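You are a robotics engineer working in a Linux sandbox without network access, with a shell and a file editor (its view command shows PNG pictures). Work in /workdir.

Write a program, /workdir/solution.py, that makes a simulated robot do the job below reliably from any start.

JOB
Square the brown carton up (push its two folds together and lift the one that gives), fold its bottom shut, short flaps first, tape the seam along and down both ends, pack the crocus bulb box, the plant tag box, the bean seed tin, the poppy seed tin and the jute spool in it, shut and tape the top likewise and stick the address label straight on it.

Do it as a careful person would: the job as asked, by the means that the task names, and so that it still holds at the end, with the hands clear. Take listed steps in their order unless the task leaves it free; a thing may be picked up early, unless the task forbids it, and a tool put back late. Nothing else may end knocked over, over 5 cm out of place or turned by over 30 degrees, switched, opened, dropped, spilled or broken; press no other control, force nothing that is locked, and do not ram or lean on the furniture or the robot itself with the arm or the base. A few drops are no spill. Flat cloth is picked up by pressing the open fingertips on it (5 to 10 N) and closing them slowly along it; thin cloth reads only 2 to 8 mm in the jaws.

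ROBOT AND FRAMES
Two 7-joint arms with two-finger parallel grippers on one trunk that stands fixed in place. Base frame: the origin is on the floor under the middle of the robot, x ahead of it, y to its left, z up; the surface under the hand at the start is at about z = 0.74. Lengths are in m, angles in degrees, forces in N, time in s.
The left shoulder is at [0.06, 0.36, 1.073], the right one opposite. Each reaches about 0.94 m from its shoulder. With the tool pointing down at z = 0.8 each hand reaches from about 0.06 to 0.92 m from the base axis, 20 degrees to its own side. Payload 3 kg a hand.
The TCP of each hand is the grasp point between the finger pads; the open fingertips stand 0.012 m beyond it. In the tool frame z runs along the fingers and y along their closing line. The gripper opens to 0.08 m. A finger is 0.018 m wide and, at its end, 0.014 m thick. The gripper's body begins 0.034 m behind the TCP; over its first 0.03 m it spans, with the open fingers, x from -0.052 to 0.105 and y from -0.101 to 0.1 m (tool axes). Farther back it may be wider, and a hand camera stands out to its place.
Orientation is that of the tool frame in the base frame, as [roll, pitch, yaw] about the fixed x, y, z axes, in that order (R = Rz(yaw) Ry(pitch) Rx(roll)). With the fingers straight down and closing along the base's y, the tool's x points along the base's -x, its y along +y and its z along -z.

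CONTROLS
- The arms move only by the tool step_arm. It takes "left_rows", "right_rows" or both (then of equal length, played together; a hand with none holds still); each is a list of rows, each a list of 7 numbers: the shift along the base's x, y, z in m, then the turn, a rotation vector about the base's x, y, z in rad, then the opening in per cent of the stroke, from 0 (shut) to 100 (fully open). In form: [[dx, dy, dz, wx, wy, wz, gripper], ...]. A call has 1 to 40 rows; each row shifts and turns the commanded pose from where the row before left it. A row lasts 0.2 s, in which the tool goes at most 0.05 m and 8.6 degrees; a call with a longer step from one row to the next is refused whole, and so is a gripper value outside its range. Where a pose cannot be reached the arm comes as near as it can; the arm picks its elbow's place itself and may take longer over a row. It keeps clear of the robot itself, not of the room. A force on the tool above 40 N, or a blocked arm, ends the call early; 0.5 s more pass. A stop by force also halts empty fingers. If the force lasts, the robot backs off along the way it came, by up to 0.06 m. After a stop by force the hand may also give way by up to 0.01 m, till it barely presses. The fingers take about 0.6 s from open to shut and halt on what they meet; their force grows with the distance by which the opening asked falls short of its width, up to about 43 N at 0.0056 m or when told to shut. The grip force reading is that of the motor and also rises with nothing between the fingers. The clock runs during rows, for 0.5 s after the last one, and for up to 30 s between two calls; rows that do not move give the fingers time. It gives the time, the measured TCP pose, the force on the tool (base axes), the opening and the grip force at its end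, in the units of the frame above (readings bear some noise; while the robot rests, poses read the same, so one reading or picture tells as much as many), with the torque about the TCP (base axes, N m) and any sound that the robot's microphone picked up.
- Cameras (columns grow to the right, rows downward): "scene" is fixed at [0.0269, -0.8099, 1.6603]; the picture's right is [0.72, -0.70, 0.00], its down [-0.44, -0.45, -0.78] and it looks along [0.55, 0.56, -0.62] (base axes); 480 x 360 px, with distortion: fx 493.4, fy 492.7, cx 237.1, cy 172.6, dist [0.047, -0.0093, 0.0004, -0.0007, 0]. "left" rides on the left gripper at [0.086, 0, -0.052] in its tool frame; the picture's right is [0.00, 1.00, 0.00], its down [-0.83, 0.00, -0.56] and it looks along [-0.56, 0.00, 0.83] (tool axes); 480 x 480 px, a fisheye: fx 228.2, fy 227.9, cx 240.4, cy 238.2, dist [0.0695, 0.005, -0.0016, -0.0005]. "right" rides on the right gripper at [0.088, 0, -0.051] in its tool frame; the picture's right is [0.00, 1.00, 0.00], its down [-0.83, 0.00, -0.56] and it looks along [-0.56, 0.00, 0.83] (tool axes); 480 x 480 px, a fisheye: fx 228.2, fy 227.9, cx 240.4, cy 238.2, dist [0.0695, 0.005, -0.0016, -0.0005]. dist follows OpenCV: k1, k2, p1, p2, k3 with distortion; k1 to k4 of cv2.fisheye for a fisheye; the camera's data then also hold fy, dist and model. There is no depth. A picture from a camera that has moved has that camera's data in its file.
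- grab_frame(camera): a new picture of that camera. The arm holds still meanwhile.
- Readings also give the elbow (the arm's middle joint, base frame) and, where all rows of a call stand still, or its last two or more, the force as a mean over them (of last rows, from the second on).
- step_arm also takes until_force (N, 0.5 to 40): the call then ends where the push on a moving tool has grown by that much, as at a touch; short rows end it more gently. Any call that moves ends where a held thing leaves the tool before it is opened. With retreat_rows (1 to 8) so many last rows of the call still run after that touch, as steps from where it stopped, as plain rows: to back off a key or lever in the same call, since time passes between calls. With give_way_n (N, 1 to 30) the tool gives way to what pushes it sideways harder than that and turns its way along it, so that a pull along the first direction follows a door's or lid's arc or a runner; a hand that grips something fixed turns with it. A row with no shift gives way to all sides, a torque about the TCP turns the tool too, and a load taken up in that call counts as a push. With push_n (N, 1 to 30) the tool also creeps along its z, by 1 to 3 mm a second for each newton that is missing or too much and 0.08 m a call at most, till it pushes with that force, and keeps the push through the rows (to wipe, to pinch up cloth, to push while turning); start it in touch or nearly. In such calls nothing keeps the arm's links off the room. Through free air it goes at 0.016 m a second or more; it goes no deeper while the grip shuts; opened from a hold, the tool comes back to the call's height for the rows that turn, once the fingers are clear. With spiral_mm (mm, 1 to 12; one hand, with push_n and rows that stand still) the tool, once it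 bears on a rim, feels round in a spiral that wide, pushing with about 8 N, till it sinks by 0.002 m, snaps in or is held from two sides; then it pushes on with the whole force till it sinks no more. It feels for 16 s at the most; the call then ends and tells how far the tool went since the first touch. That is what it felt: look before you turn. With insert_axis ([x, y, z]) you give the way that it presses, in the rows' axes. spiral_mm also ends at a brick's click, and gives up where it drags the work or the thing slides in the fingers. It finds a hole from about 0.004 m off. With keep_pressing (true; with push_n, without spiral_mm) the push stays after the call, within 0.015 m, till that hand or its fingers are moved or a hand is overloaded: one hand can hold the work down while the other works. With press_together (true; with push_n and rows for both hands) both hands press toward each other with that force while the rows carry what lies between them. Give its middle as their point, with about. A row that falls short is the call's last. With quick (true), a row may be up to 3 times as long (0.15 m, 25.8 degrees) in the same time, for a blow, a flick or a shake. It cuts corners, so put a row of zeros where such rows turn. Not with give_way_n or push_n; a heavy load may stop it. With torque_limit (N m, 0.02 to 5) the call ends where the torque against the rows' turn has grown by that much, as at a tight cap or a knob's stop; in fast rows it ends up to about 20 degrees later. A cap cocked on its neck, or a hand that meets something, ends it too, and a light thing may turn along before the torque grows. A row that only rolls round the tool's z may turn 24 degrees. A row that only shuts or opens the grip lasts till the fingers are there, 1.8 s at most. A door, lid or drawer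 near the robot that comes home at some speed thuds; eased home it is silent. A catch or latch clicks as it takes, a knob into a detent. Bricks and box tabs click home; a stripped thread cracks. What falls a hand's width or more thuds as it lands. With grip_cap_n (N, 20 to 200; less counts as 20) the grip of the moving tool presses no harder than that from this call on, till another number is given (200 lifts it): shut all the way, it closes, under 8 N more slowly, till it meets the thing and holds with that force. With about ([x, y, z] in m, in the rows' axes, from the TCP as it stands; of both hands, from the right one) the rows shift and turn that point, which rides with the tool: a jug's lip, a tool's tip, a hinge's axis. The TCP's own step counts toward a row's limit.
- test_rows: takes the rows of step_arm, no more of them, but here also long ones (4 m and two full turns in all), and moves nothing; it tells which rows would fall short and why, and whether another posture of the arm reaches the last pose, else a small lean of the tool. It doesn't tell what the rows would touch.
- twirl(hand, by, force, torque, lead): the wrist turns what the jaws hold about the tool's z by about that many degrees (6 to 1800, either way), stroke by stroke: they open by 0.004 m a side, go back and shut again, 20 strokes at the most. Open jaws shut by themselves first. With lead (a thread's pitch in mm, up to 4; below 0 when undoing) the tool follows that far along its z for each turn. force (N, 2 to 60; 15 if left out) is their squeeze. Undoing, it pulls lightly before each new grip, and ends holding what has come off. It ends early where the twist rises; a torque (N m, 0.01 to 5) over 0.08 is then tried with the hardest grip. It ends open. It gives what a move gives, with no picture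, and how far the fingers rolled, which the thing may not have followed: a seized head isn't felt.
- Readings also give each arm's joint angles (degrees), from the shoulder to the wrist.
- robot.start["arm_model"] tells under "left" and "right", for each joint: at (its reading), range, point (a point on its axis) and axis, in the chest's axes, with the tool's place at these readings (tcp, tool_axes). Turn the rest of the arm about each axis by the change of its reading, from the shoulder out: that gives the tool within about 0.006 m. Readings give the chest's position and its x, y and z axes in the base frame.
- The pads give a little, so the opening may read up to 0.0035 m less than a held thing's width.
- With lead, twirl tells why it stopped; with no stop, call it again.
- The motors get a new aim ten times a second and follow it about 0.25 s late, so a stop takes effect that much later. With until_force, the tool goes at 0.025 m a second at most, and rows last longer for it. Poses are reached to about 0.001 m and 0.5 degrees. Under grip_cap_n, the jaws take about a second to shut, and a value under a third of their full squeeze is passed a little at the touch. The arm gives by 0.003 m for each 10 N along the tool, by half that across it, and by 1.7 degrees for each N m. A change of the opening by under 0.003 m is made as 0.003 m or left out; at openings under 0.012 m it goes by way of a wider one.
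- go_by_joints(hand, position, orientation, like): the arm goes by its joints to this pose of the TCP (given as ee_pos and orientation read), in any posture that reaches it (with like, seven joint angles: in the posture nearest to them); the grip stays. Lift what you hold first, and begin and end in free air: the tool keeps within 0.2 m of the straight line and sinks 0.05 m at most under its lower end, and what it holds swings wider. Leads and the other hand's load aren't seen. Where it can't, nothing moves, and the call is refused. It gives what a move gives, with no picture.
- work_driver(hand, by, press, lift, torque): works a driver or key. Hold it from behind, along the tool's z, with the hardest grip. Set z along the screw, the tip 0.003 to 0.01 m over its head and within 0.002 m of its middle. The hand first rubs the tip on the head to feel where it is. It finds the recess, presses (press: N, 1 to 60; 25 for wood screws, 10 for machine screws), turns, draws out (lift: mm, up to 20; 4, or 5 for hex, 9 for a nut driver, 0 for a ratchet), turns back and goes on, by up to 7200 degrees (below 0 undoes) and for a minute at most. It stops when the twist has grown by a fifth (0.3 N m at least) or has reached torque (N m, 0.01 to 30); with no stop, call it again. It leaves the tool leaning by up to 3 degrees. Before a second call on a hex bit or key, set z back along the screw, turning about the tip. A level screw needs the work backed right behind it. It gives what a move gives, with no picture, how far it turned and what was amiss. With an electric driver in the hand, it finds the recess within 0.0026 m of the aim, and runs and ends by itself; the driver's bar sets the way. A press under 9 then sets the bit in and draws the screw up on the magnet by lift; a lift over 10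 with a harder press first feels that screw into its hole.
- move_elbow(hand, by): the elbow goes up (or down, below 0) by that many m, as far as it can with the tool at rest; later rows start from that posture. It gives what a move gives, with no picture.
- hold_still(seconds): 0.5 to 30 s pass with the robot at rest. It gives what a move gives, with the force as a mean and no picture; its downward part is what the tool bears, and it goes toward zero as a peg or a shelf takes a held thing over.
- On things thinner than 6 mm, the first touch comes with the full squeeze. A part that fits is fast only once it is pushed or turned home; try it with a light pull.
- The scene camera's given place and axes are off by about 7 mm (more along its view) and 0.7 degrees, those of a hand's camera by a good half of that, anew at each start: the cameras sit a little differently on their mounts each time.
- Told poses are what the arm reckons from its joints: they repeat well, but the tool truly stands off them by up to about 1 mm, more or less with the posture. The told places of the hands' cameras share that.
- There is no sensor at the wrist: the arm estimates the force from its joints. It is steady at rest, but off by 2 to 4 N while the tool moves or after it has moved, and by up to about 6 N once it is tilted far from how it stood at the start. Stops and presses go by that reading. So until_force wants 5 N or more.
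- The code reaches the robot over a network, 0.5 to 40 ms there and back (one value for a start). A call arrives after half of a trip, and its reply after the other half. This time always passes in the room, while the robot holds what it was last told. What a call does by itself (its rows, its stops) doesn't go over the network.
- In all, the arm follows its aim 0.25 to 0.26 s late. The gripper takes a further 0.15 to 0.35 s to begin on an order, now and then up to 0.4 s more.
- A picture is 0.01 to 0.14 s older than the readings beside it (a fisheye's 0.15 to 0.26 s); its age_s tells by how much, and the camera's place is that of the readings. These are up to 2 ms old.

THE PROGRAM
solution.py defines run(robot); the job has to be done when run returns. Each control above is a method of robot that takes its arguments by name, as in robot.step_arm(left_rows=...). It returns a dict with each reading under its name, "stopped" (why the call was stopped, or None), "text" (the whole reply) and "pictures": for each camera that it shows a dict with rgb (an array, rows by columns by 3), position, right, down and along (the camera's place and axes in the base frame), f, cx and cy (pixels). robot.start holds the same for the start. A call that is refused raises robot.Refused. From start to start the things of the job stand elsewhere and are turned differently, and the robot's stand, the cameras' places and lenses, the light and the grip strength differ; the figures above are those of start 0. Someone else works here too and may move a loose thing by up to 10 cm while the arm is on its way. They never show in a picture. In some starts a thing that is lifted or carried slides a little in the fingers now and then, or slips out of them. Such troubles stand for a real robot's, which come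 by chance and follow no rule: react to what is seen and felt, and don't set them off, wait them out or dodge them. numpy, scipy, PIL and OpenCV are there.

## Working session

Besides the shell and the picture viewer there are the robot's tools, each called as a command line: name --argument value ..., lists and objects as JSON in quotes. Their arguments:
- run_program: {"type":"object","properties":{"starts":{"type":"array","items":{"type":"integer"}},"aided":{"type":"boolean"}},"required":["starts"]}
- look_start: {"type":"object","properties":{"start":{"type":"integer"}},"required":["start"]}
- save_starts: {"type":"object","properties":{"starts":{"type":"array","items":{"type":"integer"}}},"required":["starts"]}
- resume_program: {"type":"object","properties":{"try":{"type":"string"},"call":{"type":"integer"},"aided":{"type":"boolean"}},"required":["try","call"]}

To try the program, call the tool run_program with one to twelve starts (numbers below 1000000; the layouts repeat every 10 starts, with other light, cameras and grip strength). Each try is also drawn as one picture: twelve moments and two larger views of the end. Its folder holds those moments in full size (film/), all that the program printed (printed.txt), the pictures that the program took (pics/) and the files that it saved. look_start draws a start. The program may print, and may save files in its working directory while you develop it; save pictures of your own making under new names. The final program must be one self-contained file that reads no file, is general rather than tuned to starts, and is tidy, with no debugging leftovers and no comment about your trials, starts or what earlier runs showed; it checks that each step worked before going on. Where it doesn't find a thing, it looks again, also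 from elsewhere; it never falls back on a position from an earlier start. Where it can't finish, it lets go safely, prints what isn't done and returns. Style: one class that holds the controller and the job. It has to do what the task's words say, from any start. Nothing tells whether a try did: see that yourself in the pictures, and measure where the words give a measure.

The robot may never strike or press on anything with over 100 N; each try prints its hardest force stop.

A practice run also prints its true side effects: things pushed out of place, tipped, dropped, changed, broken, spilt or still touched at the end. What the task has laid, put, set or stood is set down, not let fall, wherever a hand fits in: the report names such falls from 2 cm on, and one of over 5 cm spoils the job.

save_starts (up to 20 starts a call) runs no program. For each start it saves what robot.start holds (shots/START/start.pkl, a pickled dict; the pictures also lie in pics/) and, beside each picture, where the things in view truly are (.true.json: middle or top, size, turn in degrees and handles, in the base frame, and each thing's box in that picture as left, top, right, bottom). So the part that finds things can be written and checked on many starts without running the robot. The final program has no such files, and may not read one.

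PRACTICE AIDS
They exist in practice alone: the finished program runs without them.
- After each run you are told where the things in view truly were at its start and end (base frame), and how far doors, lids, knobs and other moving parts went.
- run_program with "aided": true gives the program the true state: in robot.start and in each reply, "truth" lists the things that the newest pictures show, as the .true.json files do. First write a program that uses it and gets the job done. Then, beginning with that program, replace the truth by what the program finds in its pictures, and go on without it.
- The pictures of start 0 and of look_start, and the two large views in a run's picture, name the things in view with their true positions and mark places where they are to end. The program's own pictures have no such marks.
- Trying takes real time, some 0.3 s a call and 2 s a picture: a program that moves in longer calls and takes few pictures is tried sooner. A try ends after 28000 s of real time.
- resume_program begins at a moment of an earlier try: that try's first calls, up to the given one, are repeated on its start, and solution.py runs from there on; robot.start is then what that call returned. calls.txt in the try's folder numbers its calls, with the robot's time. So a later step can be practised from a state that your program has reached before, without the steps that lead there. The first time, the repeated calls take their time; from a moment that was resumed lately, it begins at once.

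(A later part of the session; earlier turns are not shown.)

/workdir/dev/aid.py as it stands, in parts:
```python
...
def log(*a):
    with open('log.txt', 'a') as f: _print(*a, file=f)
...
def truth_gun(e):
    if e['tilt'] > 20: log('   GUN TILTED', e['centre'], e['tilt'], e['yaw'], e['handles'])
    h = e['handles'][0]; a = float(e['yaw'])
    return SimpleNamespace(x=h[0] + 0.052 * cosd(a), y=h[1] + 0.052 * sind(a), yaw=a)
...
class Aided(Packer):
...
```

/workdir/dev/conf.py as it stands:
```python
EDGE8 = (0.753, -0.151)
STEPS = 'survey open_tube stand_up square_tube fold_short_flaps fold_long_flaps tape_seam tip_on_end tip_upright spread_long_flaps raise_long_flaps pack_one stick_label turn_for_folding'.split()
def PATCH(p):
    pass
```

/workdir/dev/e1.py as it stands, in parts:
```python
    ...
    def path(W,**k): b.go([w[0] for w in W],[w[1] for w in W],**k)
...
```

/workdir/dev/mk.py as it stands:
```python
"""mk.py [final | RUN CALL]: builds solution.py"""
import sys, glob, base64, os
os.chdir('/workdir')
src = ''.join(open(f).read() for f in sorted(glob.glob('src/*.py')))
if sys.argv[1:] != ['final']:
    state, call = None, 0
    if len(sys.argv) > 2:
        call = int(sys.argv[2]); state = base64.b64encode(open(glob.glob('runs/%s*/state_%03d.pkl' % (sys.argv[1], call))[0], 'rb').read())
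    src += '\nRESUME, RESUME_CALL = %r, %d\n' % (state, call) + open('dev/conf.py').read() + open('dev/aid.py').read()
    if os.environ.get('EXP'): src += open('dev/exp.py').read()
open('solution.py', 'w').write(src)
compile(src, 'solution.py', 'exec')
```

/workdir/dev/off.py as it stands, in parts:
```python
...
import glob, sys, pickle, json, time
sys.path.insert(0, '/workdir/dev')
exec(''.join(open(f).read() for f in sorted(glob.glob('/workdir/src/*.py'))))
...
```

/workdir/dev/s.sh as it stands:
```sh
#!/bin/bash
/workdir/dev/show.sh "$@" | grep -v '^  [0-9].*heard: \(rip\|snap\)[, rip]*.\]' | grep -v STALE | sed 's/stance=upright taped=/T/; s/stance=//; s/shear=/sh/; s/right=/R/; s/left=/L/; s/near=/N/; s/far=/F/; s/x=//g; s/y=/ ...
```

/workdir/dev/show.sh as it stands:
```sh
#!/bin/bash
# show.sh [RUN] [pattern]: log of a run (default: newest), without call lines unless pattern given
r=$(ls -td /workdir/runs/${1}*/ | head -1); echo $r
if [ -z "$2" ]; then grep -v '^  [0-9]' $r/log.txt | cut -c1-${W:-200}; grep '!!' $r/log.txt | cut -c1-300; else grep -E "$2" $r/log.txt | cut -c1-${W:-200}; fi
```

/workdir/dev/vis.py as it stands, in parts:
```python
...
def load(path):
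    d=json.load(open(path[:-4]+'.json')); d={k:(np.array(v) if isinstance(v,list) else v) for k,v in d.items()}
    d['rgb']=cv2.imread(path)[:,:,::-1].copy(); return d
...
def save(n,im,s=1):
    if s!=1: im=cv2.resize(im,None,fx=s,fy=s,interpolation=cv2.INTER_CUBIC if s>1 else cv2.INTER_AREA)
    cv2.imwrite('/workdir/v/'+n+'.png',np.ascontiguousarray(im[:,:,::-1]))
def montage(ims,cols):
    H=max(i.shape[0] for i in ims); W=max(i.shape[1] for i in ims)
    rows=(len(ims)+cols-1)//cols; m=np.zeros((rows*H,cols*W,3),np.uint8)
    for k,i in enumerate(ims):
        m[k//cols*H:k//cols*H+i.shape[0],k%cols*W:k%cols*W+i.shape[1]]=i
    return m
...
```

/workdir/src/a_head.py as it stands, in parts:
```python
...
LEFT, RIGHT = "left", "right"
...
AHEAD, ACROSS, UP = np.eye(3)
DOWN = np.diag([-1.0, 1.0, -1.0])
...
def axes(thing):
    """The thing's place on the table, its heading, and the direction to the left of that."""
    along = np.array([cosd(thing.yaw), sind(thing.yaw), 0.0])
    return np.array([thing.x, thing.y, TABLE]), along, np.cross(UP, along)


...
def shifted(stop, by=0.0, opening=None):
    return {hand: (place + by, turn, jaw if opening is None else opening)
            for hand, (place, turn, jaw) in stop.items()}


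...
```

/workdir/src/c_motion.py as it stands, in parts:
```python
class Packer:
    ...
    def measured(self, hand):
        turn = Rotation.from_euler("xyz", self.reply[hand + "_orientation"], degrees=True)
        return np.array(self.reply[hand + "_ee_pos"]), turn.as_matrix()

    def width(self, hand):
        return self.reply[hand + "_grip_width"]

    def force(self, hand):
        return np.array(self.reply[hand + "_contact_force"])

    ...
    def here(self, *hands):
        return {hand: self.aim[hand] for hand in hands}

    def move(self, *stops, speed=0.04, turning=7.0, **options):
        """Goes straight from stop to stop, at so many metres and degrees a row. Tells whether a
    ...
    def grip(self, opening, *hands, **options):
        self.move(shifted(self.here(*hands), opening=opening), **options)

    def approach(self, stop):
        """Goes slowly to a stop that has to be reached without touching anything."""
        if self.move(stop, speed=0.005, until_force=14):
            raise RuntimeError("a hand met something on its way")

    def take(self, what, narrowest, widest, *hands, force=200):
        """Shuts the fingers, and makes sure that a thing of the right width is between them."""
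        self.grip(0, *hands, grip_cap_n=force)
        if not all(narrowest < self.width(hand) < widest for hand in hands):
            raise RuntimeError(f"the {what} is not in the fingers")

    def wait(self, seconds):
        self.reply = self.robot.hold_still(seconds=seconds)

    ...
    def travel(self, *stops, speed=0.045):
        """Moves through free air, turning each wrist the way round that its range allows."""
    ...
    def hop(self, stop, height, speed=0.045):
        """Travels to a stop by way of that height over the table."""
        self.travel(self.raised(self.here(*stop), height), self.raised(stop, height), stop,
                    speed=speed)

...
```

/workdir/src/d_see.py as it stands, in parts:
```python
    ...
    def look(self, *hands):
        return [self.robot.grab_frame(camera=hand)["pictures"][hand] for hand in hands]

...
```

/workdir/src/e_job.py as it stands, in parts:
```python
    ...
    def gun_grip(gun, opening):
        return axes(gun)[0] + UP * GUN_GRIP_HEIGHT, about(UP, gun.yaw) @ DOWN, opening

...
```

```bash
cd /workdir && grep -H 'GUN in' runs/073*/log.txt | cut -c10-120; W=250 dev/show.sh 073_start15 '^  (9[4-9]|10[0-9]|11[0-5]) ' | cut -c1-170 | head -16; cat > dev/seen.py <<'EOF'
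"""seen.py RUN pattern cols scale: montage of saved looks"""
import sys, glob, pickle, cv2, numpy as np
sys.path.insert(0,'/workdir/dev')
from vis import montage, save
ims=[]
for f in sorted(sum((glob.glob('/workdir/runs/%s/see_%s.pkl'%(r,p)) for r in sys.argv[1].split(',') for p in sys.argv[2].split(',')),[])):
    d=pickle.load(open(f,'rb'))
    for v in d['views']:
        im=cv2.imdecode(np.frombuffer(v['rgb'],np.uint8),1).copy(); cv2.putText(im,f.split('/')[-2][4:]+' '+f.split('/')[-1][4:-4],(4,14),0,0.5,(255,255,0),1); ims.append(im)
if len(sys.argv)>5: ims=eval('ims[%s]'%sys.argv[5])
save('m',montage(ims,int(sys.argv[3])),float(sys.argv[4]))
EOF
python3 dev/seen.py 073_start15,073_start13 '*held' 6 0.55
```

```text
start10/log.txt:  GUN in hand [[-41.0, 16.7, 3.1], [52.9, 0.1, 2.9]]
start10/log.txt:  GUN in hand [[-41.9, 16.6, 2.9], [52.4, 1.0, 2.3]]
start12/log.txt:  GUN in hand [[-41.4, 17.6, 1.7], [52.5, 0.2, 1.9]]
start12/log.txt:  GUN in hand [[-41.8, 17.4, 1.7], [51.7, 0.4, 2.7]]
start13/log.txt:  GUN in hand [[-42.0, 17.2, 0.9], [50.9, 0.4, 0.7]]
start13/log.txt:  GUN in hand [[-43.0, 16.4, 0.5], [50.3, 1.0, 1.6]]
start15/log.txt:  GUN in hand [[-39.0, 16.7, 16.4], [48.8, -0.5, -14.8]]
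start15/log.txt:  GUN in hand [[-46.7, 14.0, 3.8], [48.5, 3.9, 1.2]]
start16/log.txt:  GUN in hand [[-39.9, 18.1, 1.0], [53.0, 0.9, 0.5]]
start16/log.txt:  GUN in hand [[-41.4, 16.5, 1.5], [53.2, 2.0, 1.9]]
start17/log.txt:  GUN in hand [[-39.5, 17.1, 3.2], [54.4, -0.2, 2.7]]
start17/log.txt:  GUN in hand [[-40.3, 16.3, 2.6], [53.4, 2.0, 2.7]]
start18/log.txt:  GUN in hand [[-42.3, 17.2, 2.4], [51.6, 0.5, 2.0]]
start18/log.txt:  GUN in hand [[-42.7, 17.2, 2.2], [51.7, 0.8, 2.3]]
start18/log.txt:  GUN in hand [[-42.0, 17.8, 1.4], [51.9, 0.9, 1.2]]
start18/log.txt:  GUN in hand [[-42.5, 17.1, 1.0], [51.4, -0.2, 1.7]]
start19/log.txt:  GUN in hand [[-38.8, 18.3, 14.9], [48.9, 1.1, -15.9]]
start19/log.txt:  GUN in hand [[-46.4, 17.2, 3.2], [46.9, 1.4, 1.3]]
/workdir/runs/073_start15/
  94 tape_seam:741 t241 l [554,-136,1014] F[1,2,1] w43.6 j[41,22,6,103,-19,39,43] 
  95 tape_seam:742 t244 l [554,-137,933] F[-1,3,15] w42.8 j[42,28,4,105,-23,30,48] 
  96 take_gun:696 t249 r [789,-504,972] F[0,-2,1] w80.0 j[0,42,-17,72,12,67,-2] 
  99 take_gun:698 t250 r [788,-504,842] F[-1,-1,1] w80.0 j[-1,52,-14,76,14,54,-3] 
  101 take_gun:701 t251 r [789,-504,821] F[-1,-3,0] w56.0 j[-1,54,-14,75,14,53,-3] 
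  102 approach:331 t254 r [788,-504,771] F[-2,0,2] w56.0 j[-2,59,-13,73,15,50,-3] 
  103 take:336 t256 r [789,-504,770] F[-1,-1,0] w22.0 j[-2,59,-13,73,15,50,-3] 
  104 tape_seam:744 t257 r [788,-504,811] F[1,-1,-4] w22.0 j[-2,55,-13,75,14,53,-3] 
  105 tape_seam:745 t265 r [830,-218,1147] F[1,-3,-6] w22.0 j[-5,36,2,79,95,77,69] 
  109 tape_seam:748 t267 r [839,-222,1041] F[0,-2,-2] w22.0 j[-4,46,1,77,96,79,66] 
  110 tape_seam:749 t269 r [815,-216,1041] F[6,-4,-3] w22.0 j[-4,42,2,85,97,78,62] 
  111 roll:733 t272 r [812,-214,1095] F[3,-3,-1] w22.0 j[-4,37,2,86,96,78,67] 
  112 roll:733 t278 r [711,-184,1110] F[3,-3,-2] w22.0 j[-4,19,4,111,100,77,30] 
  113 roll:733 t281 r [644,-164,1110] F[1,-4,-3] w22.0 j[-3,9,5,124,102,76,26] 
  114 tape_seam:756 t282 l [554,-136,964] F[-1,2,2] w43.6 j[41,26,5,105,-21,34,46] 
```

View /workdir/v/m.png

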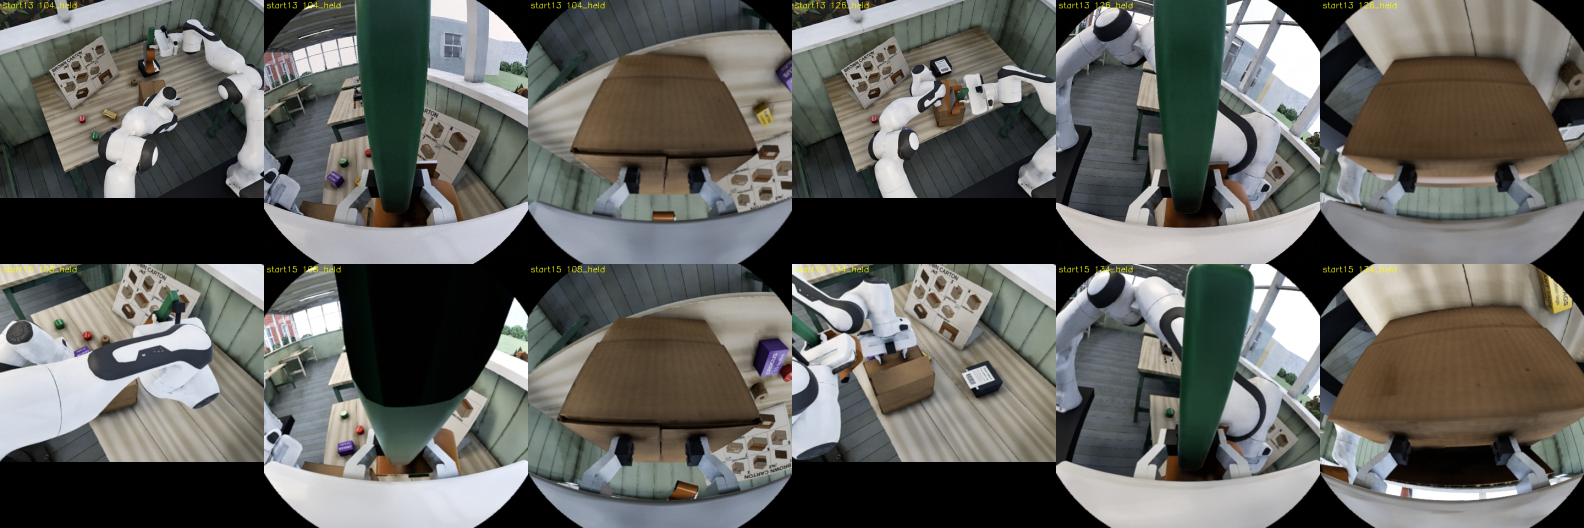

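```bash
cd /workdir && cat > dev/exp.py <<'EOF'

def inhand(s, tag):
    s.robot.fresh = {}; s.look(RIGHT); e = s.robot.fresh.get('green tape gun'); p, R = s.measured(RIGHT)
    if not e: return log(tag, 'unseen')
    c, h = (np.array([e['centre'], e['handles'][0]]) - p) @ R * 1000
    log(tag, 'pivot %.1f' % np.degrees(np.arctan2(c[2] - h[2], h[0] - c[0])), 'h', np.round(h), 'ff', s.reply['right_finger_force'], 'w', s.width(RIGHT), 'F', np.round(s.force(RIGHT), 1), 'tq', np.round(np.array(s.reply['right_torque']) @ R, 2))
def exp(s):
    s.hop({RIGHT: (np.array([0.68, -0.5, 1.02]), DOWN, 100)}, 0.25)
    for k, ahead in enumerate((0, 0, 0.010, 0.010, 0)):
        s.robot.fresh = {}; s.look(RIGHT); g = truth_gun(s.robot.T['green tape gun'])
        p, R, o = s.gun_grip(g, 60); p = p + axes(g)[1] * ahead
        taking = {RIGHT: (p, R, o)}
        try:
            s.travel(shifted(taking, UP * 0.05)); s.approach(taking); s.take('gun', 0.018, 0.027, RIGHT); inhand(s, '%d ahead %.3f taken' % (k, ahead))
            s.move(shifted(s.here(RIGHT), UP * 0.04), speed=0.012); inhand(s, '   4cm')
            s.move(shifted(s.here(RIGHT), UP * 0.2), speed=0.03); s.wait(1); inhand(s, '   24cm')
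            s.move(shifted(taking, UP * 0.04, 0), speed=0.03); s.move(shifted(taking, 0, 0), speed=0.005, until_force=14)
        except RuntimeError as e: log('   ', str(e)[:90])
        s.grip(60, RIGHT); s.move(shifted(s.here(RIGHT), UP * 0.1, 100))
Aided.work = exp
EOF
EXP=1 python3 dev/mk.py
```

```text
(no output)
```

run_program --starts '[15,19,13]' --aided true

```text
start 15: the program ran to its end; ended at 88 s after 70 calls; force stops 0; side effects: none; picture: runs/074_start15/film.png
truly, at the start (base frame, m): brown carton middle [0.635, -0.119, 0.742], turned -66.0 degrees; crocus bulb box middle [0.643, 0.08, 0.76], turned -179.0 degrees; brown carton inside top [0.594, -0.138, 0.818], turned -66.0 degrees; plant tag box middle [0.828, -0.049, 0.752], turned -72.0 degrees; bean seed tin middle [0.626, 0.33, 0.756], turned -91.0 degrees; poppy seed tin middle [0.715, 0.177, 0.754], turned 58.0 degrees; jute spool middle [0.775, 0.098, 0.76], turned -141.0 degrees; address label middle [0.947, -0.299, 0.815], turned -102.0 degrees; brown carton back bottom flap middle [0.615, -0.292, 0.751], turned to 0.0 degrees (shut 90.0, open 0.0); brown carton front bottom flap middle [0.554, -0.155, 0.742], turned to 0.0 degrees (shut 90.0, open 0.0); brown carton left bottom flap middle [0.543, -0.122, 0.748], turned to 0.0 degrees (shut 90.0, open 0.0); brown carton back wall middle [0.696, -0.257, 0.751], turned to 178.0 degrees (shut 90.0, open 0.0); brown carton left wall middle [0.621, -0.087, 0.748], turned to 2.0 degrees (shut 90.0, open 0.0); brown carton left top flap middle [0.699, -0.053, 0.748], turned to 0.0 degrees (shut 90.0, open 0.0); brown carton back top flap middle [0.777, -0.221, 0.751], turned to 0.0 degrees (shut 90.0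, open 0.0); brown carton front top flap middle [0.716, -0.083, 0.742], turned to 0.0 degrees (shut 90.0, open 0.0)
truly, at the end (base frame, m): brown carton middle [0.635, -0.119, 0.742], turned -66.0 degrees; crocus bulb box middle [0.643, 0.08, 0.76], turned -179.0 degrees; brown carton inside top [0.594, -0.138, 0.818], turned -66.0 degrees; plant tag box middle [0.828, -0.049, 0.752], turned -72.0 degrees; bean seed tin middle [0.626, 0.33, 0.756], turned -91.0 degrees; poppy seed tin middle [0.715, 0.177, 0.754], turned 58.0 degrees; jute spool middle [0.775, 0.098, 0.76], turned -141.0 degrees; address label middle [0.947, -0.299, 0.815], turned -102.0 degrees; green tape gun middle [0.866, -0.564, 0.769], turned -7.0 degrees; label feeder middle [0.972, -0.304, 0.777], turned -102.0 degrees; brown carton right wall middle [0.71, -0.289, 0.744], turned to 2.0 degrees (shut 90.0, open 0.0); brown carton right bottom flap middle [0.632, -0.323, 0.744], turned to -0.0 degrees (shut 90.0, open 0.0); brown carton right top flap middle [0.788, -0.254, 0.744], turned to -0.0 degrees (shut 90.0, open 0.0); brown carton back wall middle [0.696, -0.257, 0.751], turned to 178.0 degrees (shut 90.0, open 0.0); brown carton back bottom flap middle [0.615, -0.292, 0.751], turned to 0.0 degrees (shut 90.0, open 0.0); brown carton back top flap middle [0.777, -0.221, 0.751], turned to 0.0 degrees (shut 90.0, open 0.0)
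truly, parts that move: brown carton back bottom flap turns from 90 (shut) to 0 (open) degrees: 0 at the start, 0 to 0 on the way, 0 at the end; brown carton front bottom flap turns from 90 (shut) to 0 (open) degrees: 0 at the start, 0 to 0 on the way, 0 at the end; brown carton left bottom flap turns from 90 (shut) to 0 (open) degrees: 0 at the start, 0 to 0 on the way, 0 at the end; brown carton back wall turns from 90 (shut) to 0 (open) degrees: 178 at the start, 178 to 178 on the way, 178 at the end; brown carton left wall turns from 90 (shut) to 0 (open) degrees: 2 at the start, 2 to 2 on the way, 2 at the end; brown carton left top flap turns from 90 (shut) to 0 (open) degrees: 0 at the start, 0 to 0 on the way, 0 at the end; brown carton back top flap turns from 90 (shut) to 0 (open) degrees: 0 at the start, 0 to 0 on the way, 0 at the end; brown carton front top flap turns from 90 (shut) to 0 (open) degrees: 0 at the start, 0 to 0 on the way, 0 at the end

start 19: the program ran to its end; ended at 88 s after 71 calls; force stops 0; side effects: none; picture: runs/074_start19/film.png
truly, at the start (base frame, m): brown carton middle [0.728, 0.07, 0.742], turned -106.0 degrees; crocus bulb box middle [0.93, 0.217, 0.76], turned 172.0 degrees; brown carton inside top [0.685, 0.082, 0.818], turned -106.0 degrees; plant tag box middle [0.613, 0.383, 0.752], turned 63.0 degrees; bean seed tin middle [0.562, 0.209, 0.756], turned 5.0 degrees; poppy seed tin middle [0.842, 0.354, 0.754], turned -168.0 degrees; jute spool middle [0.721, 0.302, 0.76], turned -94.0 degrees; address label middle [0.903, -0.228, 0.815], turned -92.0 degrees; brown carton right bottom flap middle [0.597, -0.085, 0.744], turned to -0.0 degrees (shut 90.0, open 0.0); brown carton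 back bottom flap middle [0.603, -0.05, 0.751], turned to 0.0 degrees (shut 90.0, open 0.0); brown carton back wall middle [0.688, -0.074, 0.751], turned to 178.0 degrees (shut 90.0, open 0.0); brown carton left bottom flap middle [0.656, 0.127, 0.748], turned to 0.0 degrees (shut 90.0, open 0.0); brown carton front bottom flap middle [0.643, 0.094, 0.742], turned to 0.0 degrees (shut 90.0, open 0.0); brown carton back top flap middle [0.774, -0.098, 0.751], turned to 0.0 degrees (shut 90.0, open 0.0); brown carton left wall middle [0.738, 0.104, 0.748], turned to 2.0 degrees (shut 90.0, open 0.0)
truly, at the end (base frame, m): brown carton middle [0.728, 0.07, 0.742], turned -106.0 degrees; crocus bulb box middle [0.93, 0.217, 0.76], turned 172.0 degrees; brown carton inside top [0.685, 0.082, 0.818], turned -106.0 degrees; plant tag box middle [0.613, 0.383, 0.752], turned 63.0 degrees; bean seed tin middle [0.562, 0.209, 0.756], turned 5.0 degrees; poppy seed tin middle [0.842, 0.354, 0.754], turned -168.0 degrees; jute spool middle [0.721, 0.302, 0.76], turned -94.0 degrees; address label middle [0.903, -0.228, 0.815], turned -92.0 degrees; green tape gun middle [0.806, -0.416, 0.769], turned 10.0 degrees; label feeder middle [0.929, -0.228, 0.777], turned -92.0 degrees; brown carton right top flap middle [0.76, -0.131, 0.744], turned to -0.0 degrees (shut 90.0, open 0.0); brown carton left bottom flap middle [0.656, 0.127, 0.748], turned to 0.0 degrees (shut 90.0, open 0.0); brown carton back top flap middle [0.774, -0.098, 0.751], turned to 0.0 degrees (shut 90.0, open 0.0); brown carton front bottom flap middle [0.643, 0.094, 0.742], turned to 0.0 degrees (shut 90.0, open 0.0); brown carton right wall middle [0.679, -0.108, 0.744], turned to 2.0 degrees (shut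 90.0, open 0.0); brown carton back wall middle [0.688, -0.074, 0.751], turned to 178.0 degrees (shut 90.0, open 0.0)
truly, parts that move: brown carton right bottom flap turns from 90 (shut) to 0 (open) degrees: -0 at the start, -0 to -0 on the way, -0 at the end; brown carton back bottom flap turns from 90 (shut) to 0 (open) degrees: 0 at the start, 0 to 0 on the way, 0 at the end; brown carton back wall turns from 90 (shut) to 0 (open) degrees: 178 at the start, 178 to 178 on the way, 178 at the end; brown carton left bottom flap turns from 90 (shut) to 0 (open) degrees: 0 at the start, 0 to 0 on the way, 0 at the end; brown carton front bottom flap turns from 90 (shut) to 0 (open) degrees: 0 at the start, 0 to 0 on the way, 0 at the end; brown carton back top flap turns from 90 (shut) to 0 (open) degrees: 0 at the start, 0 to 0 on the way, 0 at the end; brown carton left wall turns from 90 (shut) to 0 (open) degrees: 2 at the start, 2 to 2 on the way, 2 at the end; brown carton right top flap turns from 90 (shut) to 0 (open) degrees: -0 at the start, -0 to -0 on the way, -0 at the end

start 13: the program ran to its end; ended at 85 s after 71 calls; force stops 0; side effects: none; picture: runs/074_start13/film.png
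truly, at the start (base frame, m): crocus bulb box middle [0.592, 0.159, 0.76], turned -44.0 degrees; brown carton inside top [0.656, -0.053, 0.818], turned -112.0 degrees; plant tag box middle [0.734, 0.127, 0.752], turned 37.0 degrees; bean seed tin middle [0.632, 0.267, 0.756], turned -31.0 degrees; poppy seed tin middle [0.78, 0.295, 0.754], turned -22.0 degrees; jute spool middle [0.895, -0.13, 0.76], turned 25.0 degrees; address label middle [0.931, -0.277, 0.815], turned -93.0 degrees; brown carton back wall middle [0.64, -0.208, 0.751], turned to 178.0 degrees (shut 90.0, open 0.0); brown carton back top flap middle [0.723, -0.242, 0.751], turned to 0.0 degrees (shut 90.0, open 0.0); brown carton back bottom flap middle [0.558, -0.175, 0.751], turned to 0.0 degrees (shut 90.0, open 0.0); brown carton front top flap middle [0.779, -0.103, 0.742], turned to 0.0 degrees (shut 90.0, open 0.0); brown carton left wall middle [0.71, -0.037, 0.748], turned to 2.0 degrees (shut 90.0, open 0.0); brown carton front bottom flap middle [0.615, -0.036, 0.742], turned to 0.0 degrees (shut 90.0, open 0.0); brown carton left top flap middle [0.789, -0.069, 0.748], turned to 0.0 degrees (shut 90.0, open 0.0); brown carton left bottom flap middle [0.632, -0.005, 0.748], turned to 0.0 degrees (shut 90.0, open 0.0); green tape gun middle [0.734, -0.47, 0.769], turned -1.0 degrees
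truly, at the end (base frame, m): crocus bulb box middle [0.592, 0.159, 0.76], turned -44.0 degrees; brown carton inside top [0.656, -0.053, 0.818], turned -112.0 degrees; plant tag box middle [0.734, 0.127, 0.752], turned 37.0 degrees; bean seed tin middle [0.632, 0.267, 0.756], turned -31.0 degrees; poppy seed tin middle [0.78, 0.295, 0.754], turned -22.0 degrees; jute spool middle [0.895, -0.13, 0.76], turned 25.0 degrees; address label middle [0.931, -0.277, 0.815], turned -93.0 degrees; green tape gun middle [0.736, -0.472, 0.769], turned -1.0 degrees; brown carton right top flap middle [0.706, -0.273, 0.744], turned to -0.0 degrees (shut 90.0, open 0.0); brown carton back top flap middle [0.723, -0.242, 0.751], turned to 0.0 degrees (shut 90.0, open 0.0); brown carton right wall middle [0.627, -0.241, 0.744], turned to 2.0 degrees (shut 90.0, open 0.0); brown carton back wall middle [0.64, -0.208, 0.751], turned to 178.0 degrees (shut 90.0, open 0.0); brown carton right bottom flap middle [0.548, -0.209, 0.744], turned to -0.0 degrees (shut 90.0, open 0.0); label feeder middle [0.957, -0.278, 0.777], turned -93.0 degrees; brown carton back bottom flap middle [0.558, -0.175, 0.751], turned to 0.0 degrees (shut 90.0, open 0.0); brown carton left bottom flap middle [0.632, -0.005, 0.748], turned to 0.0 degrees (shut 90.0, open 0.0)
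truly, parts that move: brown carton back wall turns from 90 (shut) to 0 (open) degrees: 178 at the start, 178 to 178 on the way, 178 at the end; brown carton back top flap turns from 90 (shut) to 0 (open) degrees: 0 at the start, 0 to 0 on the way, 0 at the end; brown carton back bottom flap turns from 90 (shut) to 0 (open) degrees: 0 at the start, 0 to 0 on the way, 0 at the end; brown carton front top flap turns from 90 (shut) to 0 (open) degrees: 0 at the start, 0 to 0 on the way, 0 at the end; brown carton left wall turns from 90 (shut) to 0 (open) degrees: 2 at the start, 2 to 2 on the way, 2 at the end; brown carton front bottom flap turns from 90 (shut) to 0 (open) degrees: 0 at the start, 0 to 0 on the way, 0 at the end; brown carton left top flap turns from 90 (shut) to 0 (open) degrees: 0 at the start, 0 to 0 on the way, 0 at the end; brown carton left bottom flap turns from 90 (shut) to 0 (open) degrees: 0 at the start, 0 to 0 on the way, 0 at the end
```

```bash
cd /workdir; for r in 13 15 19; do dev/s.sh 074_start$r | cut -c1-130; done
```

```text
/workdir/runs/074_start13/
0 ahead 0.000 taken pivot -0.1 h [52. -0.  2.] ff 30.5 w 0.022 F [2.8 1.9 2.2] tq [ 0.18  0.3  -0.11]
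   4cm pivot -0.3 h [51. -0.  2.] ff 29.8 w 0.022 F [ 1.9 -0.5 -5.1] tq [ 0.04  0.34 -0.03]
   24cm pivot -0.1 h [51.  0.  1.] ff 29.6 w 0.022 F [ 4.2 -0.8 -3.6] tq [-0.02  0.82 -0.04]
1 ahead 0.000 taken pivot -0.0 h [52. -0.  2.] ff 29.8 w 0.022 F [3.5 0.1 0.8] tq [-0.01  0.57  0.03]
   4cm pivot -0.2 h [52. -1.  2.] ff 29.5 w 0.022 F [ 3.1  1.1 -2.7] tq [0.27 0.58 0.07]
   24cm pivot -0.1 h [52. -1.  2.] ff 29.5 w 0.022 F [ 1.  -0.4 -3.9] tq [0.19 0.25 0.13]
2 ahead 0.010 taken pivot 0.1 h [62. -0.  2.] ff 30.4 w 0.022 F [ 1.9 -1.5  0.4] tq [-0.16  0.21 -0.07]
   4cm pivot -0.1 h [62. -0.  2.] ff 30.6 w 0.022 F [ 2.6 -0.1 -2.3] tq [0.18 0.28 0.16]
   24cm pivot -0.1 h [61. -0.  2.] ff 29.6 w 0.022 F [ 3.8 -0.2 -3.6] tq [-0.05  0.63  0.06]
3 ahead 0.010 taken pivot 0.1 h [62.  0.  2.] ff 30.5 w 0.022 F [2.2 0.2 0.8] tq [ 0.46 -0.01  0.05]
   4cm pivot 0.5 h [61. -1.  1.] ff 29.6 w 0.022 F [ 3.2 -1.6 -3.3] tq [-0.06  0.47  0.02]
   24cm pivot 0.6 h [61. -0.  2.] ff 29.9 w 0.022 F [ 2.5 -0.2 -2.6] tq [0.06 0.46 0.01]
4 ahead 0.000 taken pivot -0.0 h [51. -0.  1.] ff 30.2 w 0.022 F [1.7 0.7 1.7] tq [-0.05  0.52 -0.1 ]
   4cm pivot -0.1 h [51. -1.  1.] ff 30.4 w 0.022 F [ 2.1  0.2 -5.1] tq [0.18 0.48 0.08]
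   24cm pivot -0.2 h [51.  0.  2.] ff 29.8 w 0.022 F [ 1.9  0.8 -4.5] tq [-0.09  0.34 -0.04]
END 71
/workdir/runs/074_start15/
0 ahead 0.000 taken pivot 0.2 h [52. -0.  2.] ff 24.0 w 0.022 F [-0.3  0.   2.1] tq [ 0.04 -0.06 -0.  ]
   4cm pivot 0.3 h [52.  0.  2.] ff 24.5 w 0.022 F [-0.1 -0.9 -5.5] tq [-0.03  0.39  0.03]
   24cm pivot 19.8 h [ 49.  -0. -14.] ff 23.9 w 0.022 F [ 0.  -0.1 -2.3] tq [0.07 0.32 0.1 ]
1 ahead 0.000 taken pivot -0.1 h [52.  0.  2.] ff 24.8 w 0.022 F [-2.2 -0.9  2.4] tq [-0.   -0.35 -0.17]
   4cm pivot 0.2 h [52.  0.  2.] ff 23.4 w 0.022 F [-0.3 -2.2 -4.1] tq [-0.11  0.22  0.02]
   24cm pivot 20.1 h [ 49.  -0. -15.] ff 24.0 w 0.022 F [-0.7 -2.8 -3.8] tq [-0.35  0.32 -0.02]
2 ahead 0.010 taken pivot -0.0 h [61.  0.  2.] ff 24.3 w 0.022 F [-0.4 -2.   4.1] tq [-0.32  0.28 -0.18]
   4cm pivot 0.3 h [62. -0.  1.] ff 24.3 w 0.022 F [ 0.8 -0.5 -5.2] tq [0.1  0.25 0.06]
   24cm pivot 0.3 h [62.  0.  1.] ff 23.8 w 0.022 F [-1.9 -1.9 -3.7] tq [-0.2  -0.01 -0.06]
3 ahead 0.010 taken pivot -0.1 h [62. -0.  2.] ff 24.4 w 0.022 F [-0.1 -1.6  1.3] tq [-0.08 -0.11 -0.02]
   4cm pivot 0.3 h [62. -0.  1.] ff 23.8 w 0.022 F [-1.3 -2.4 -4.3] tq [-0.24  0.19  0.09]
   24cm pivot -0.3 h [62. -0.  2.] ff 24.4 w 0.022 F [-1.1 -1.2 -3.1] tq [-0.11  0.22 -0.04]
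    a move ended early (stopped in row 5 (right hand): the held thing left the tool; the comma
4 ahead 0.000 taken pivot -0.1 h [52.  0.  3.] ff 24.0 w 0.022 F [-1.2  0.   4.4] tq [-0.    0.23 -0.03]
   4cm pivot -0.1 h [52. -1.  3.] ff 23.8 w 0.022 F [-1.1 -0.6 -4.4] tq [-0.07  0.19  0.12]
   24cm pivot 20.0 h [ 50.   0. -14.] ff 23.7 w 0.022 F [-1.9 -0.5 -1.7] tq [-0.09  0.03 -0.03]
END 70
  54 exp:1285 t66 r [799,-507,886] F[-1,-1,1] w0.0 j[-8,49,-4,72,4,59,2] !! ['heard: thud', 'stopped in row 5 (right hand): the he
/workdir/runs/074_start19/
0 ahead 0.000 taken pivot -0.1 h [52. -2.  2.] ff 24.8 w 0.0221 F [0.1 2.  1.8] tq [ 0.43 -0.19 -0.21]
   4cm pivot 0.4 h [52. -2.  2.] ff 25.2 w 0.0221 F [-0.9  0.2 -4.5] tq [ 0.09  0.13 -0.01]
   24cm pivot 19.3 h [ 50.  -1. -15.] ff 24.5 w 0.0221 F [-1.8  4.2 -5. ] tq [ 0.57  0.15 -0.05]
1 ahead 0.000 taken pivot -0.0 h [52. -1.  2.] ff 24.8 w 0.0221 F [1.3 2.2 0.9] tq [ 0.07  0.3  -0.01]
   4cm pivot 0.1 h [52. -1.  2.] ff 25.2 w 0.0221 F [-0.9  1.  -5.7] tq [0.39 0.06 0.03]
   24cm pivot 19.4 h [ 49.  -1. -15.] ff 25.0 w 0.0221 F [ 0.3  1.9 -3.4] tq [ 0.22  0.17 -0.02]
2 ahead 0.010 taken pivot 0.1 h [61. -1.  1.] ff 25.1 w 0.0221 F [ 0.7  2.  -0.3] tq [ 0.33 -0.21 -0.12]
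   4cm pivot 0.7 h [61. -1. -0.] ff 25.1 w 0.0221 F [ 0.5 -0.5 -3.7] tq [ 0.22  0.19 -0.05]
   24cm pivot 0.2 h [62. -1.  1.] ff 25.1 w 0.0221 F [-0.3  0.8 -5. ] tq [ 0.22  0.05 -0.1 ]
3 ahead 0.010 taken pivot 0.1 h [61. -1.  1.] ff 25.1 w 0.0221 F [-1.5  3.2  0.2] tq [ 0.6  -0.38 -0.34]
   4cm pivot 0.2 h [62. -1.  1.] ff 24.8 w 0.0221 F [ 0.3  2.6 -4.7] tq [0.35 0.27 0.01]
   24cm pivot 0.2 h [62. -1.  1.] ff 25.2 w 0.0221 F [ 0.4  1.4 -4.8] tq [0.32 0.21 0.04]
4 ahead 0.000 taken pivot 0.2 h [53. -1.  2.] ff 24.7 w 0.0221 F [-0.3  1.4  0.9] tq [0.14 0.21 0.05]
   4cm pivot -0.1 h [53. -1.  2.] ff 25.5 w 0.0221 F [ 0.2  2.9 -5.6] tq [ 0.56  0.45 -0.04]
   24cm pivot 19.8 h [ 49.  -1. -15.] ff 24.7 w 0.0221 F [ 0.1  1.6 -6. ] tq [0.25 0.33 0.04]
END 71
```

```bash
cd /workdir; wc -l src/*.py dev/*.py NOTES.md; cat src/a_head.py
```

```text
  256 src/a_head.py
  160 src/c_motion.py
   47 src/d_see.py
  635 src/e_job.py
  164 dev/aid.py
   86 dev/base.py
    4 dev/conf.py
   41 dev/e1.py
   20 dev/exp.py
   16 dev/k1.py
   46 dev/kin.py
   24 dev/lay.py
   42 dev/lib.py
   12 dev/mk.py
    9 dev/off.py
   21 dev/plan.py
   11 dev/seen.py
   65 dev/vis.py
   70 NOTES.md
 1729 total
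"""Square up, tape, pack and label a carton with two arms.

Lengths are in metres and angles in degrees. A pose is (position, rotation, opening in per cent);
a stop is a dict from hand to pose. The carton's seam points away from the robot while it is
worked on, so its short flaps are called near and far, and its long flaps left and right.
"""
import itertools
import re
from types import SimpleNamespace

import cv2
import numpy as np
from scipy.optimize import least_squares
from scipy.spatial.transform import Rotation

LEFT, RIGHT = "left", "right"
SIDE = {LEFT: 1, RIGHT: -1}
AHEAD, ACROSS, UP = np.eye(3)
DOWN = np.diag([-1.0, 1.0, -1.0])

# The robot.
SHOULDER = {LEFT: np.array([0.06, 0.36, 1.073]), RIGHT: np.array([0.06, -0.36, 1.073])}
WRIST_BACK, WRIST_ASIDE, ARM_REACH = 0.207, 0.088, 0.712
PLAIN_POSTURE = {LEFT: [10, 10, 4, 105, 0, 70, 14], RIGHT: [-12, 10, 2, 105, 0, 70, -10]}
TIP, HALF_FINGER, STROKE = 0.012, 0.009, 0.08
BODY = 0.034                                    # from the grasp point back to the gripper's body
HAND_BOXES = [((-0.021, -0.1, -0.05), (0.021, 0.1, -BODY)),
              ((-0.03, -0.102, -0.10), (0.03, 0.102, -0.055)),
              ((-0.052, -0.018, -0.085), (-0.03, 0.018, -0.045)),
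              ((0.074, -0.016, -0.07), (0.106, 0.016, -0.038)),
              ((-0.055, -0.055, -0.26), (0.055, 0.055, -0.11))]

# The things.
TABLE = 0.74
LONG, WIDE, WALL, FLAP, CARD = 0.22, 0.15, 0.101, 0.075, 0.0035
HALF_TUBE = WALL / 2 + FLAP
FLAPS = ("right", "far", "left", "near")
FOLDING_YAW, TAPING_YAW = -39.0, -16.0          # headings at which the arms keep clear of each other
LYING, UPRIGHT, ON_END = "lying", "upright", "on end"
GOODS = {"crocus bulb box": (0.070, 0.050, 0.040), "plant tag box": (0.085, 0.036, 0.024),
         "bean seed tin": (0.050, 0.050, 0.032), "poppy seed tin": (0.044, 0.044, 0.028),
         "jute spool": (0.044, 0.044, 0.040)}
LABEL_LONG, LABEL_WIDE, LABEL_HEIGHT = 0.114, 0.076, 0.075
GUN_GRIP_HEIGHT, ROLLER_RADIUS = 0.031, 0.011
ROLLER = np.array([-0.185, -0.0325, 0.002])     # the gun's roller, in the frame of the hand on it


def sind(angle):
    return np.sin(np.radians(angle))


def cosd(angle):
    return np.cos(np.radians(angle))


def unit(vector):
    return np.asarray(vector, float) / np.linalg.norm(vector)


def wrap(angle, period=360):
    return (angle + period / 2) % period - period / 2


def steps(first, last, size):
    """Even steps of at most that size from first (left out) to last."""
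    return np.linspace(first, last, int(np.ceil(abs(last - first) / size + 1e-9)) + 1)[1:]


def about(axis, angle):
    return Rotation.from_rotvec(np.asarray(axis) * np.radians(angle)).as_matrix()


def altered(thing, **changes):
    return SimpleNamespace(**{**vars(thing), **changes})


def axes(thing):
    """The thing's place on the table, its heading, and the direction to the left of that."""
    along = np.array([cosd(thing.yaw), sind(thing.yaw), 0.0])
    return np.array([thing.x, thing.y, TABLE]), along, np.cross(UP, along)


def blend(first, last, share):
    """The first thing, moved and bent that share of the way to the last."""
    keys = [key for key in ("x", "y", "yaw", "shear", *FLAPS) if key in vars(first)]
    return altered(first, **{key: (1 - share) * getattr(first, key) + share * getattr(last, key)
                             for key in keys})


def pointing(fingers, camera):
    """The rotation of a hand whose fingers point one way and whose camera stands out another."""
    z = unit(fingers)
    x = unit(camera - z * (camera @ z))
    return np.column_stack([x, np.cross(z, x), z])


def leaning(toward, lean, camera):
    """The rotation of a hand that points down and leans toward a level direction."""
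    return pointing(-UP * cosd(lean) - toward * sind(lean), camera)


def tips_at(point, turn, opening):
    return point - TIP * turn[:, 2], turn, opening


def tips_on(point, normal, turn, opening):
    """The pose in which an edge of the fingertips touches a face at that point."""
    return tips_at(point + normal * HALF_FINGER * abs(turn[:, 0] @ normal), turn, opening)


def shifted(stop, by=0.0, opening=None):
    return {hand: (place + by, turn, jaw if opening is None else opening)
            for hand, (place, turn, jaw) in stop.items()}


def drawn_back(stop, by):
    return {hand: (place - turn[:, 2] * by, turn, jaw) for hand, (place, turn, jaw) in stop.items()}


def lean_and_spin(hand, turn):
    """Splits a rotation into a lean from the vertical and a spin within the wrist's range."""
    axis = np.cross(-UP, turn[:, 2])
    lean = axis / max(np.linalg.norm(axis), 1e-9) * np.arccos(np.clip(-turn[2, 2], -1, 1))
    rest = Rotation.from_rotvec(-lean).as_matrix() @ turn @ DOWN
    middle = -50 * SIDE[hand]
    return lean, middle + wrap(np.degrees(np.arctan2(rest[1, 0], rest[0, 0])) - middle)


def in_reach(hand, place, turn):
    arm = place - WRIST_BACK * turn[:, 2] - SHOULDER[hand]
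    along = arm @ turn[:, 2]
    return (np.hypot(along, np.sqrt(arm @ arm - along ** 2) - WRIST_ASIDE) < ARM_REACH
            and -60 <= lean_and_spin(hand, turn)[1] * -SIDE[hand] <= 200)


def block(middle, *edges):
    """The corners of a block with these three edges."""
    return middle + np.array(list(itertools.product((-0.5, 0.5), repeat=3))) @ np.array(edges)


def drum(middle, axis, radius):
    """Points on the rims of a cylinder; the axis is as long as the cylinder."""
    first = unit(np.cross(axis, axis[[1, 2, 0]] * (1, 2, 3) + 1e-3))
    angles = np.arange(0, 360, 20)[:, None]
    rim = radius * (first * cosd(angles) + np.cross(unit(axis), first) * sind(angles))
    return middle + np.vstack([rim + axis / 2, rim - axis / 2])


def filled(low, high, spacing=0.012):
    """A grid of points that fills a box."""
    lines = [np.linspace(a, b, int((b - a) / spacing) + 2) for a, b in zip(low, high)]
    return np.stack(np.meshgrid(*lines), -1).reshape(-1, 3)


def hinges(carton):
    """For each flap, in the tube's own frame: the middle of its wall, its outward normal, and
    the way along the wall."""
    slant = np.array([cosd(carton.shear), sind(carton.shear), 0.0])
    walls = {"left": (slant * WIDE / 2, ACROSS, AHEAD * LONG),
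             "far": (AHEAD * LONG / 2, np.cross(slant, UP), slant * WIDE)}
    walls["right"], walls["near"] = ((-middle, -out, way) for middle, out, way in walls.values())
    return {name: (middle + out * CARD / 2, out, way) for name, (middle, out, way) in walls.items()}


def hinge_height(name):
    return WALL / 2 - (CARD if name in ("near", "far") else 0.0)


def flap_axes(out, angle, up=UP):
    """The way along a flap from its hinge, and its outer normal; 0 is upright and 90 is shut."""
    return up * cosd(angle) - out * sind(angle), out * cosd(angle) + up * sind(angle)


def carton_middle(carton):
    """The middle of the walls of an upright carton."""
    return axes(carton)[0] + UP * ((WALL + CARD) / 2 if carton.taped else HALF_TUBE)


def carton_top(carton):
    return carton_middle(carton) + UP * (WALL + CARD) / 2


def flap_hinge(carton, name):
    """The middle of an upper flap's hinge on an upright carton, and its wall's outward normal."""
    middle, out, _ = hinges(carton)[name]
    turn = about(UP, carton.yaw)
    return carton_middle(carton) + turn @ middle + UP * hinge_height(name), turn @ out


def carton_parts(carton):
    """The corners of the twelve panels."""
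    panels = []
    for name, (middle, out, way) in hinges(carton).items():
        panels.append(block(middle, way, UP * WALL, out * CARD))
        for up, angle in ((UP, getattr(carton, name)), (-UP, 90 * carton.taped)):
            along, normal = flap_axes(out, angle, up)
            panels.append(block(middle + up * hinge_height(name) + along * FLAP / 2,
                                way, along * FLAP, normal * CARD))
    tipped = {UPRIGHT: np.eye(3), LYING: about(AHEAD, 90), ON_END: about(ACROSS, -90)}
    panels = np.array(panels) @ (about(UP, carton.yaw) @ tipped[carton.stance]).T
    return list(panels + axes(carton)[0] - UP * panels[::3 if carton.stance != UPRIGHT else 1, :, 2].min())


def good_parts(good):
    foot, along, left = axes(good)
    edges = np.array([along, left, UP]) * np.array(good.size)[:, None]
    middle = foot + edges[2] / 2
    if good.axis is None:
        return [block(middle, *edges)]
    return [drum(middle, edges[good.axis], good.size[1] / 2)]


def gun_parts(gun):
    """Handle, tape roll and roller arm of the tape gun, whose place is that of the grip on it."""
    foot, along, left = axes(gun)
    middle = foot + UP * (GUN_GRIP_HEIGHT - 0.002)
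    return [block(middle - along * 0.05, along * 0.135, left * 0.022, UP * 0.03),
            drum(middle + along * 0.078 + left * 0.026, UP * 0.052, 0.054),
            block(middle + along * 0.165 - left * 0.015, along * 0.07, left * 0.06, UP * 0.056)]


def feeder_parts(label):
    foot, along, left = axes(label)
    return [block(foot + along * 0.026 + UP * LABEL_HEIGHT / 2, along * 0.118, left * 0.12,
                  UP * LABEL_HEIGHT),
            block(foot + UP * LABEL_HEIGHT, along * LABEL_LONG, left * LABEL_WIDE, UP * 0.001)]


def relief(parts, margin):
    """A function that counts the points lying under the top of a part or within a margin of it."""
    cell, corner = 0.004, np.array([0.2, -1.0])
    heights = np.full((300, 450), TABLE - 0.0001, np.float32)
    for part in sorted(parts, key=lambda part: part[:, 2].max()):
        outline = np.round((part[:, 1::-1] - corner[::-1]) / cell).astype(np.int32)
        cv2.fillConvexPoly(heights, cv2.convexHull(outline), float(part[:, 2].max() + 0.004))
    size = 2 * round(margin / cell) + 1
    heights = cv2.dilate(heights, cv2.getStructuringElement(cv2.MORPH_ELLIPSE, (size, size)))

    def hits(points):
        index = np.round((points[:, :2] - corner) / cell).astype(int)
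        index = np.clip(index, 0, np.array(heights.shape) - 1)
        return int(np.sum(points[:, 2] < heights[index[:, 0], index[:, 1]]))
    return hits


HAND_POINTS = np.vstack([filled(*box) for box in HAND_BOXES])


def hand_points(pose):
    place, turn, opening = pose
    gap = opening / 200 * STROKE
    finger = np.vstack([filled((-HALF_FINGER, gap, -0.012), (HALF_FINGER, gap + 0.014, TIP), 0.008),
                        filled((-HALF_FINGER, gap, -BODY), (HALF_FINGER, gap + 0.034, -0.016))])
    return place + np.vstack([HAND_POINTS, finger, finger * (1, -1, 1)]) @ turn.T
```

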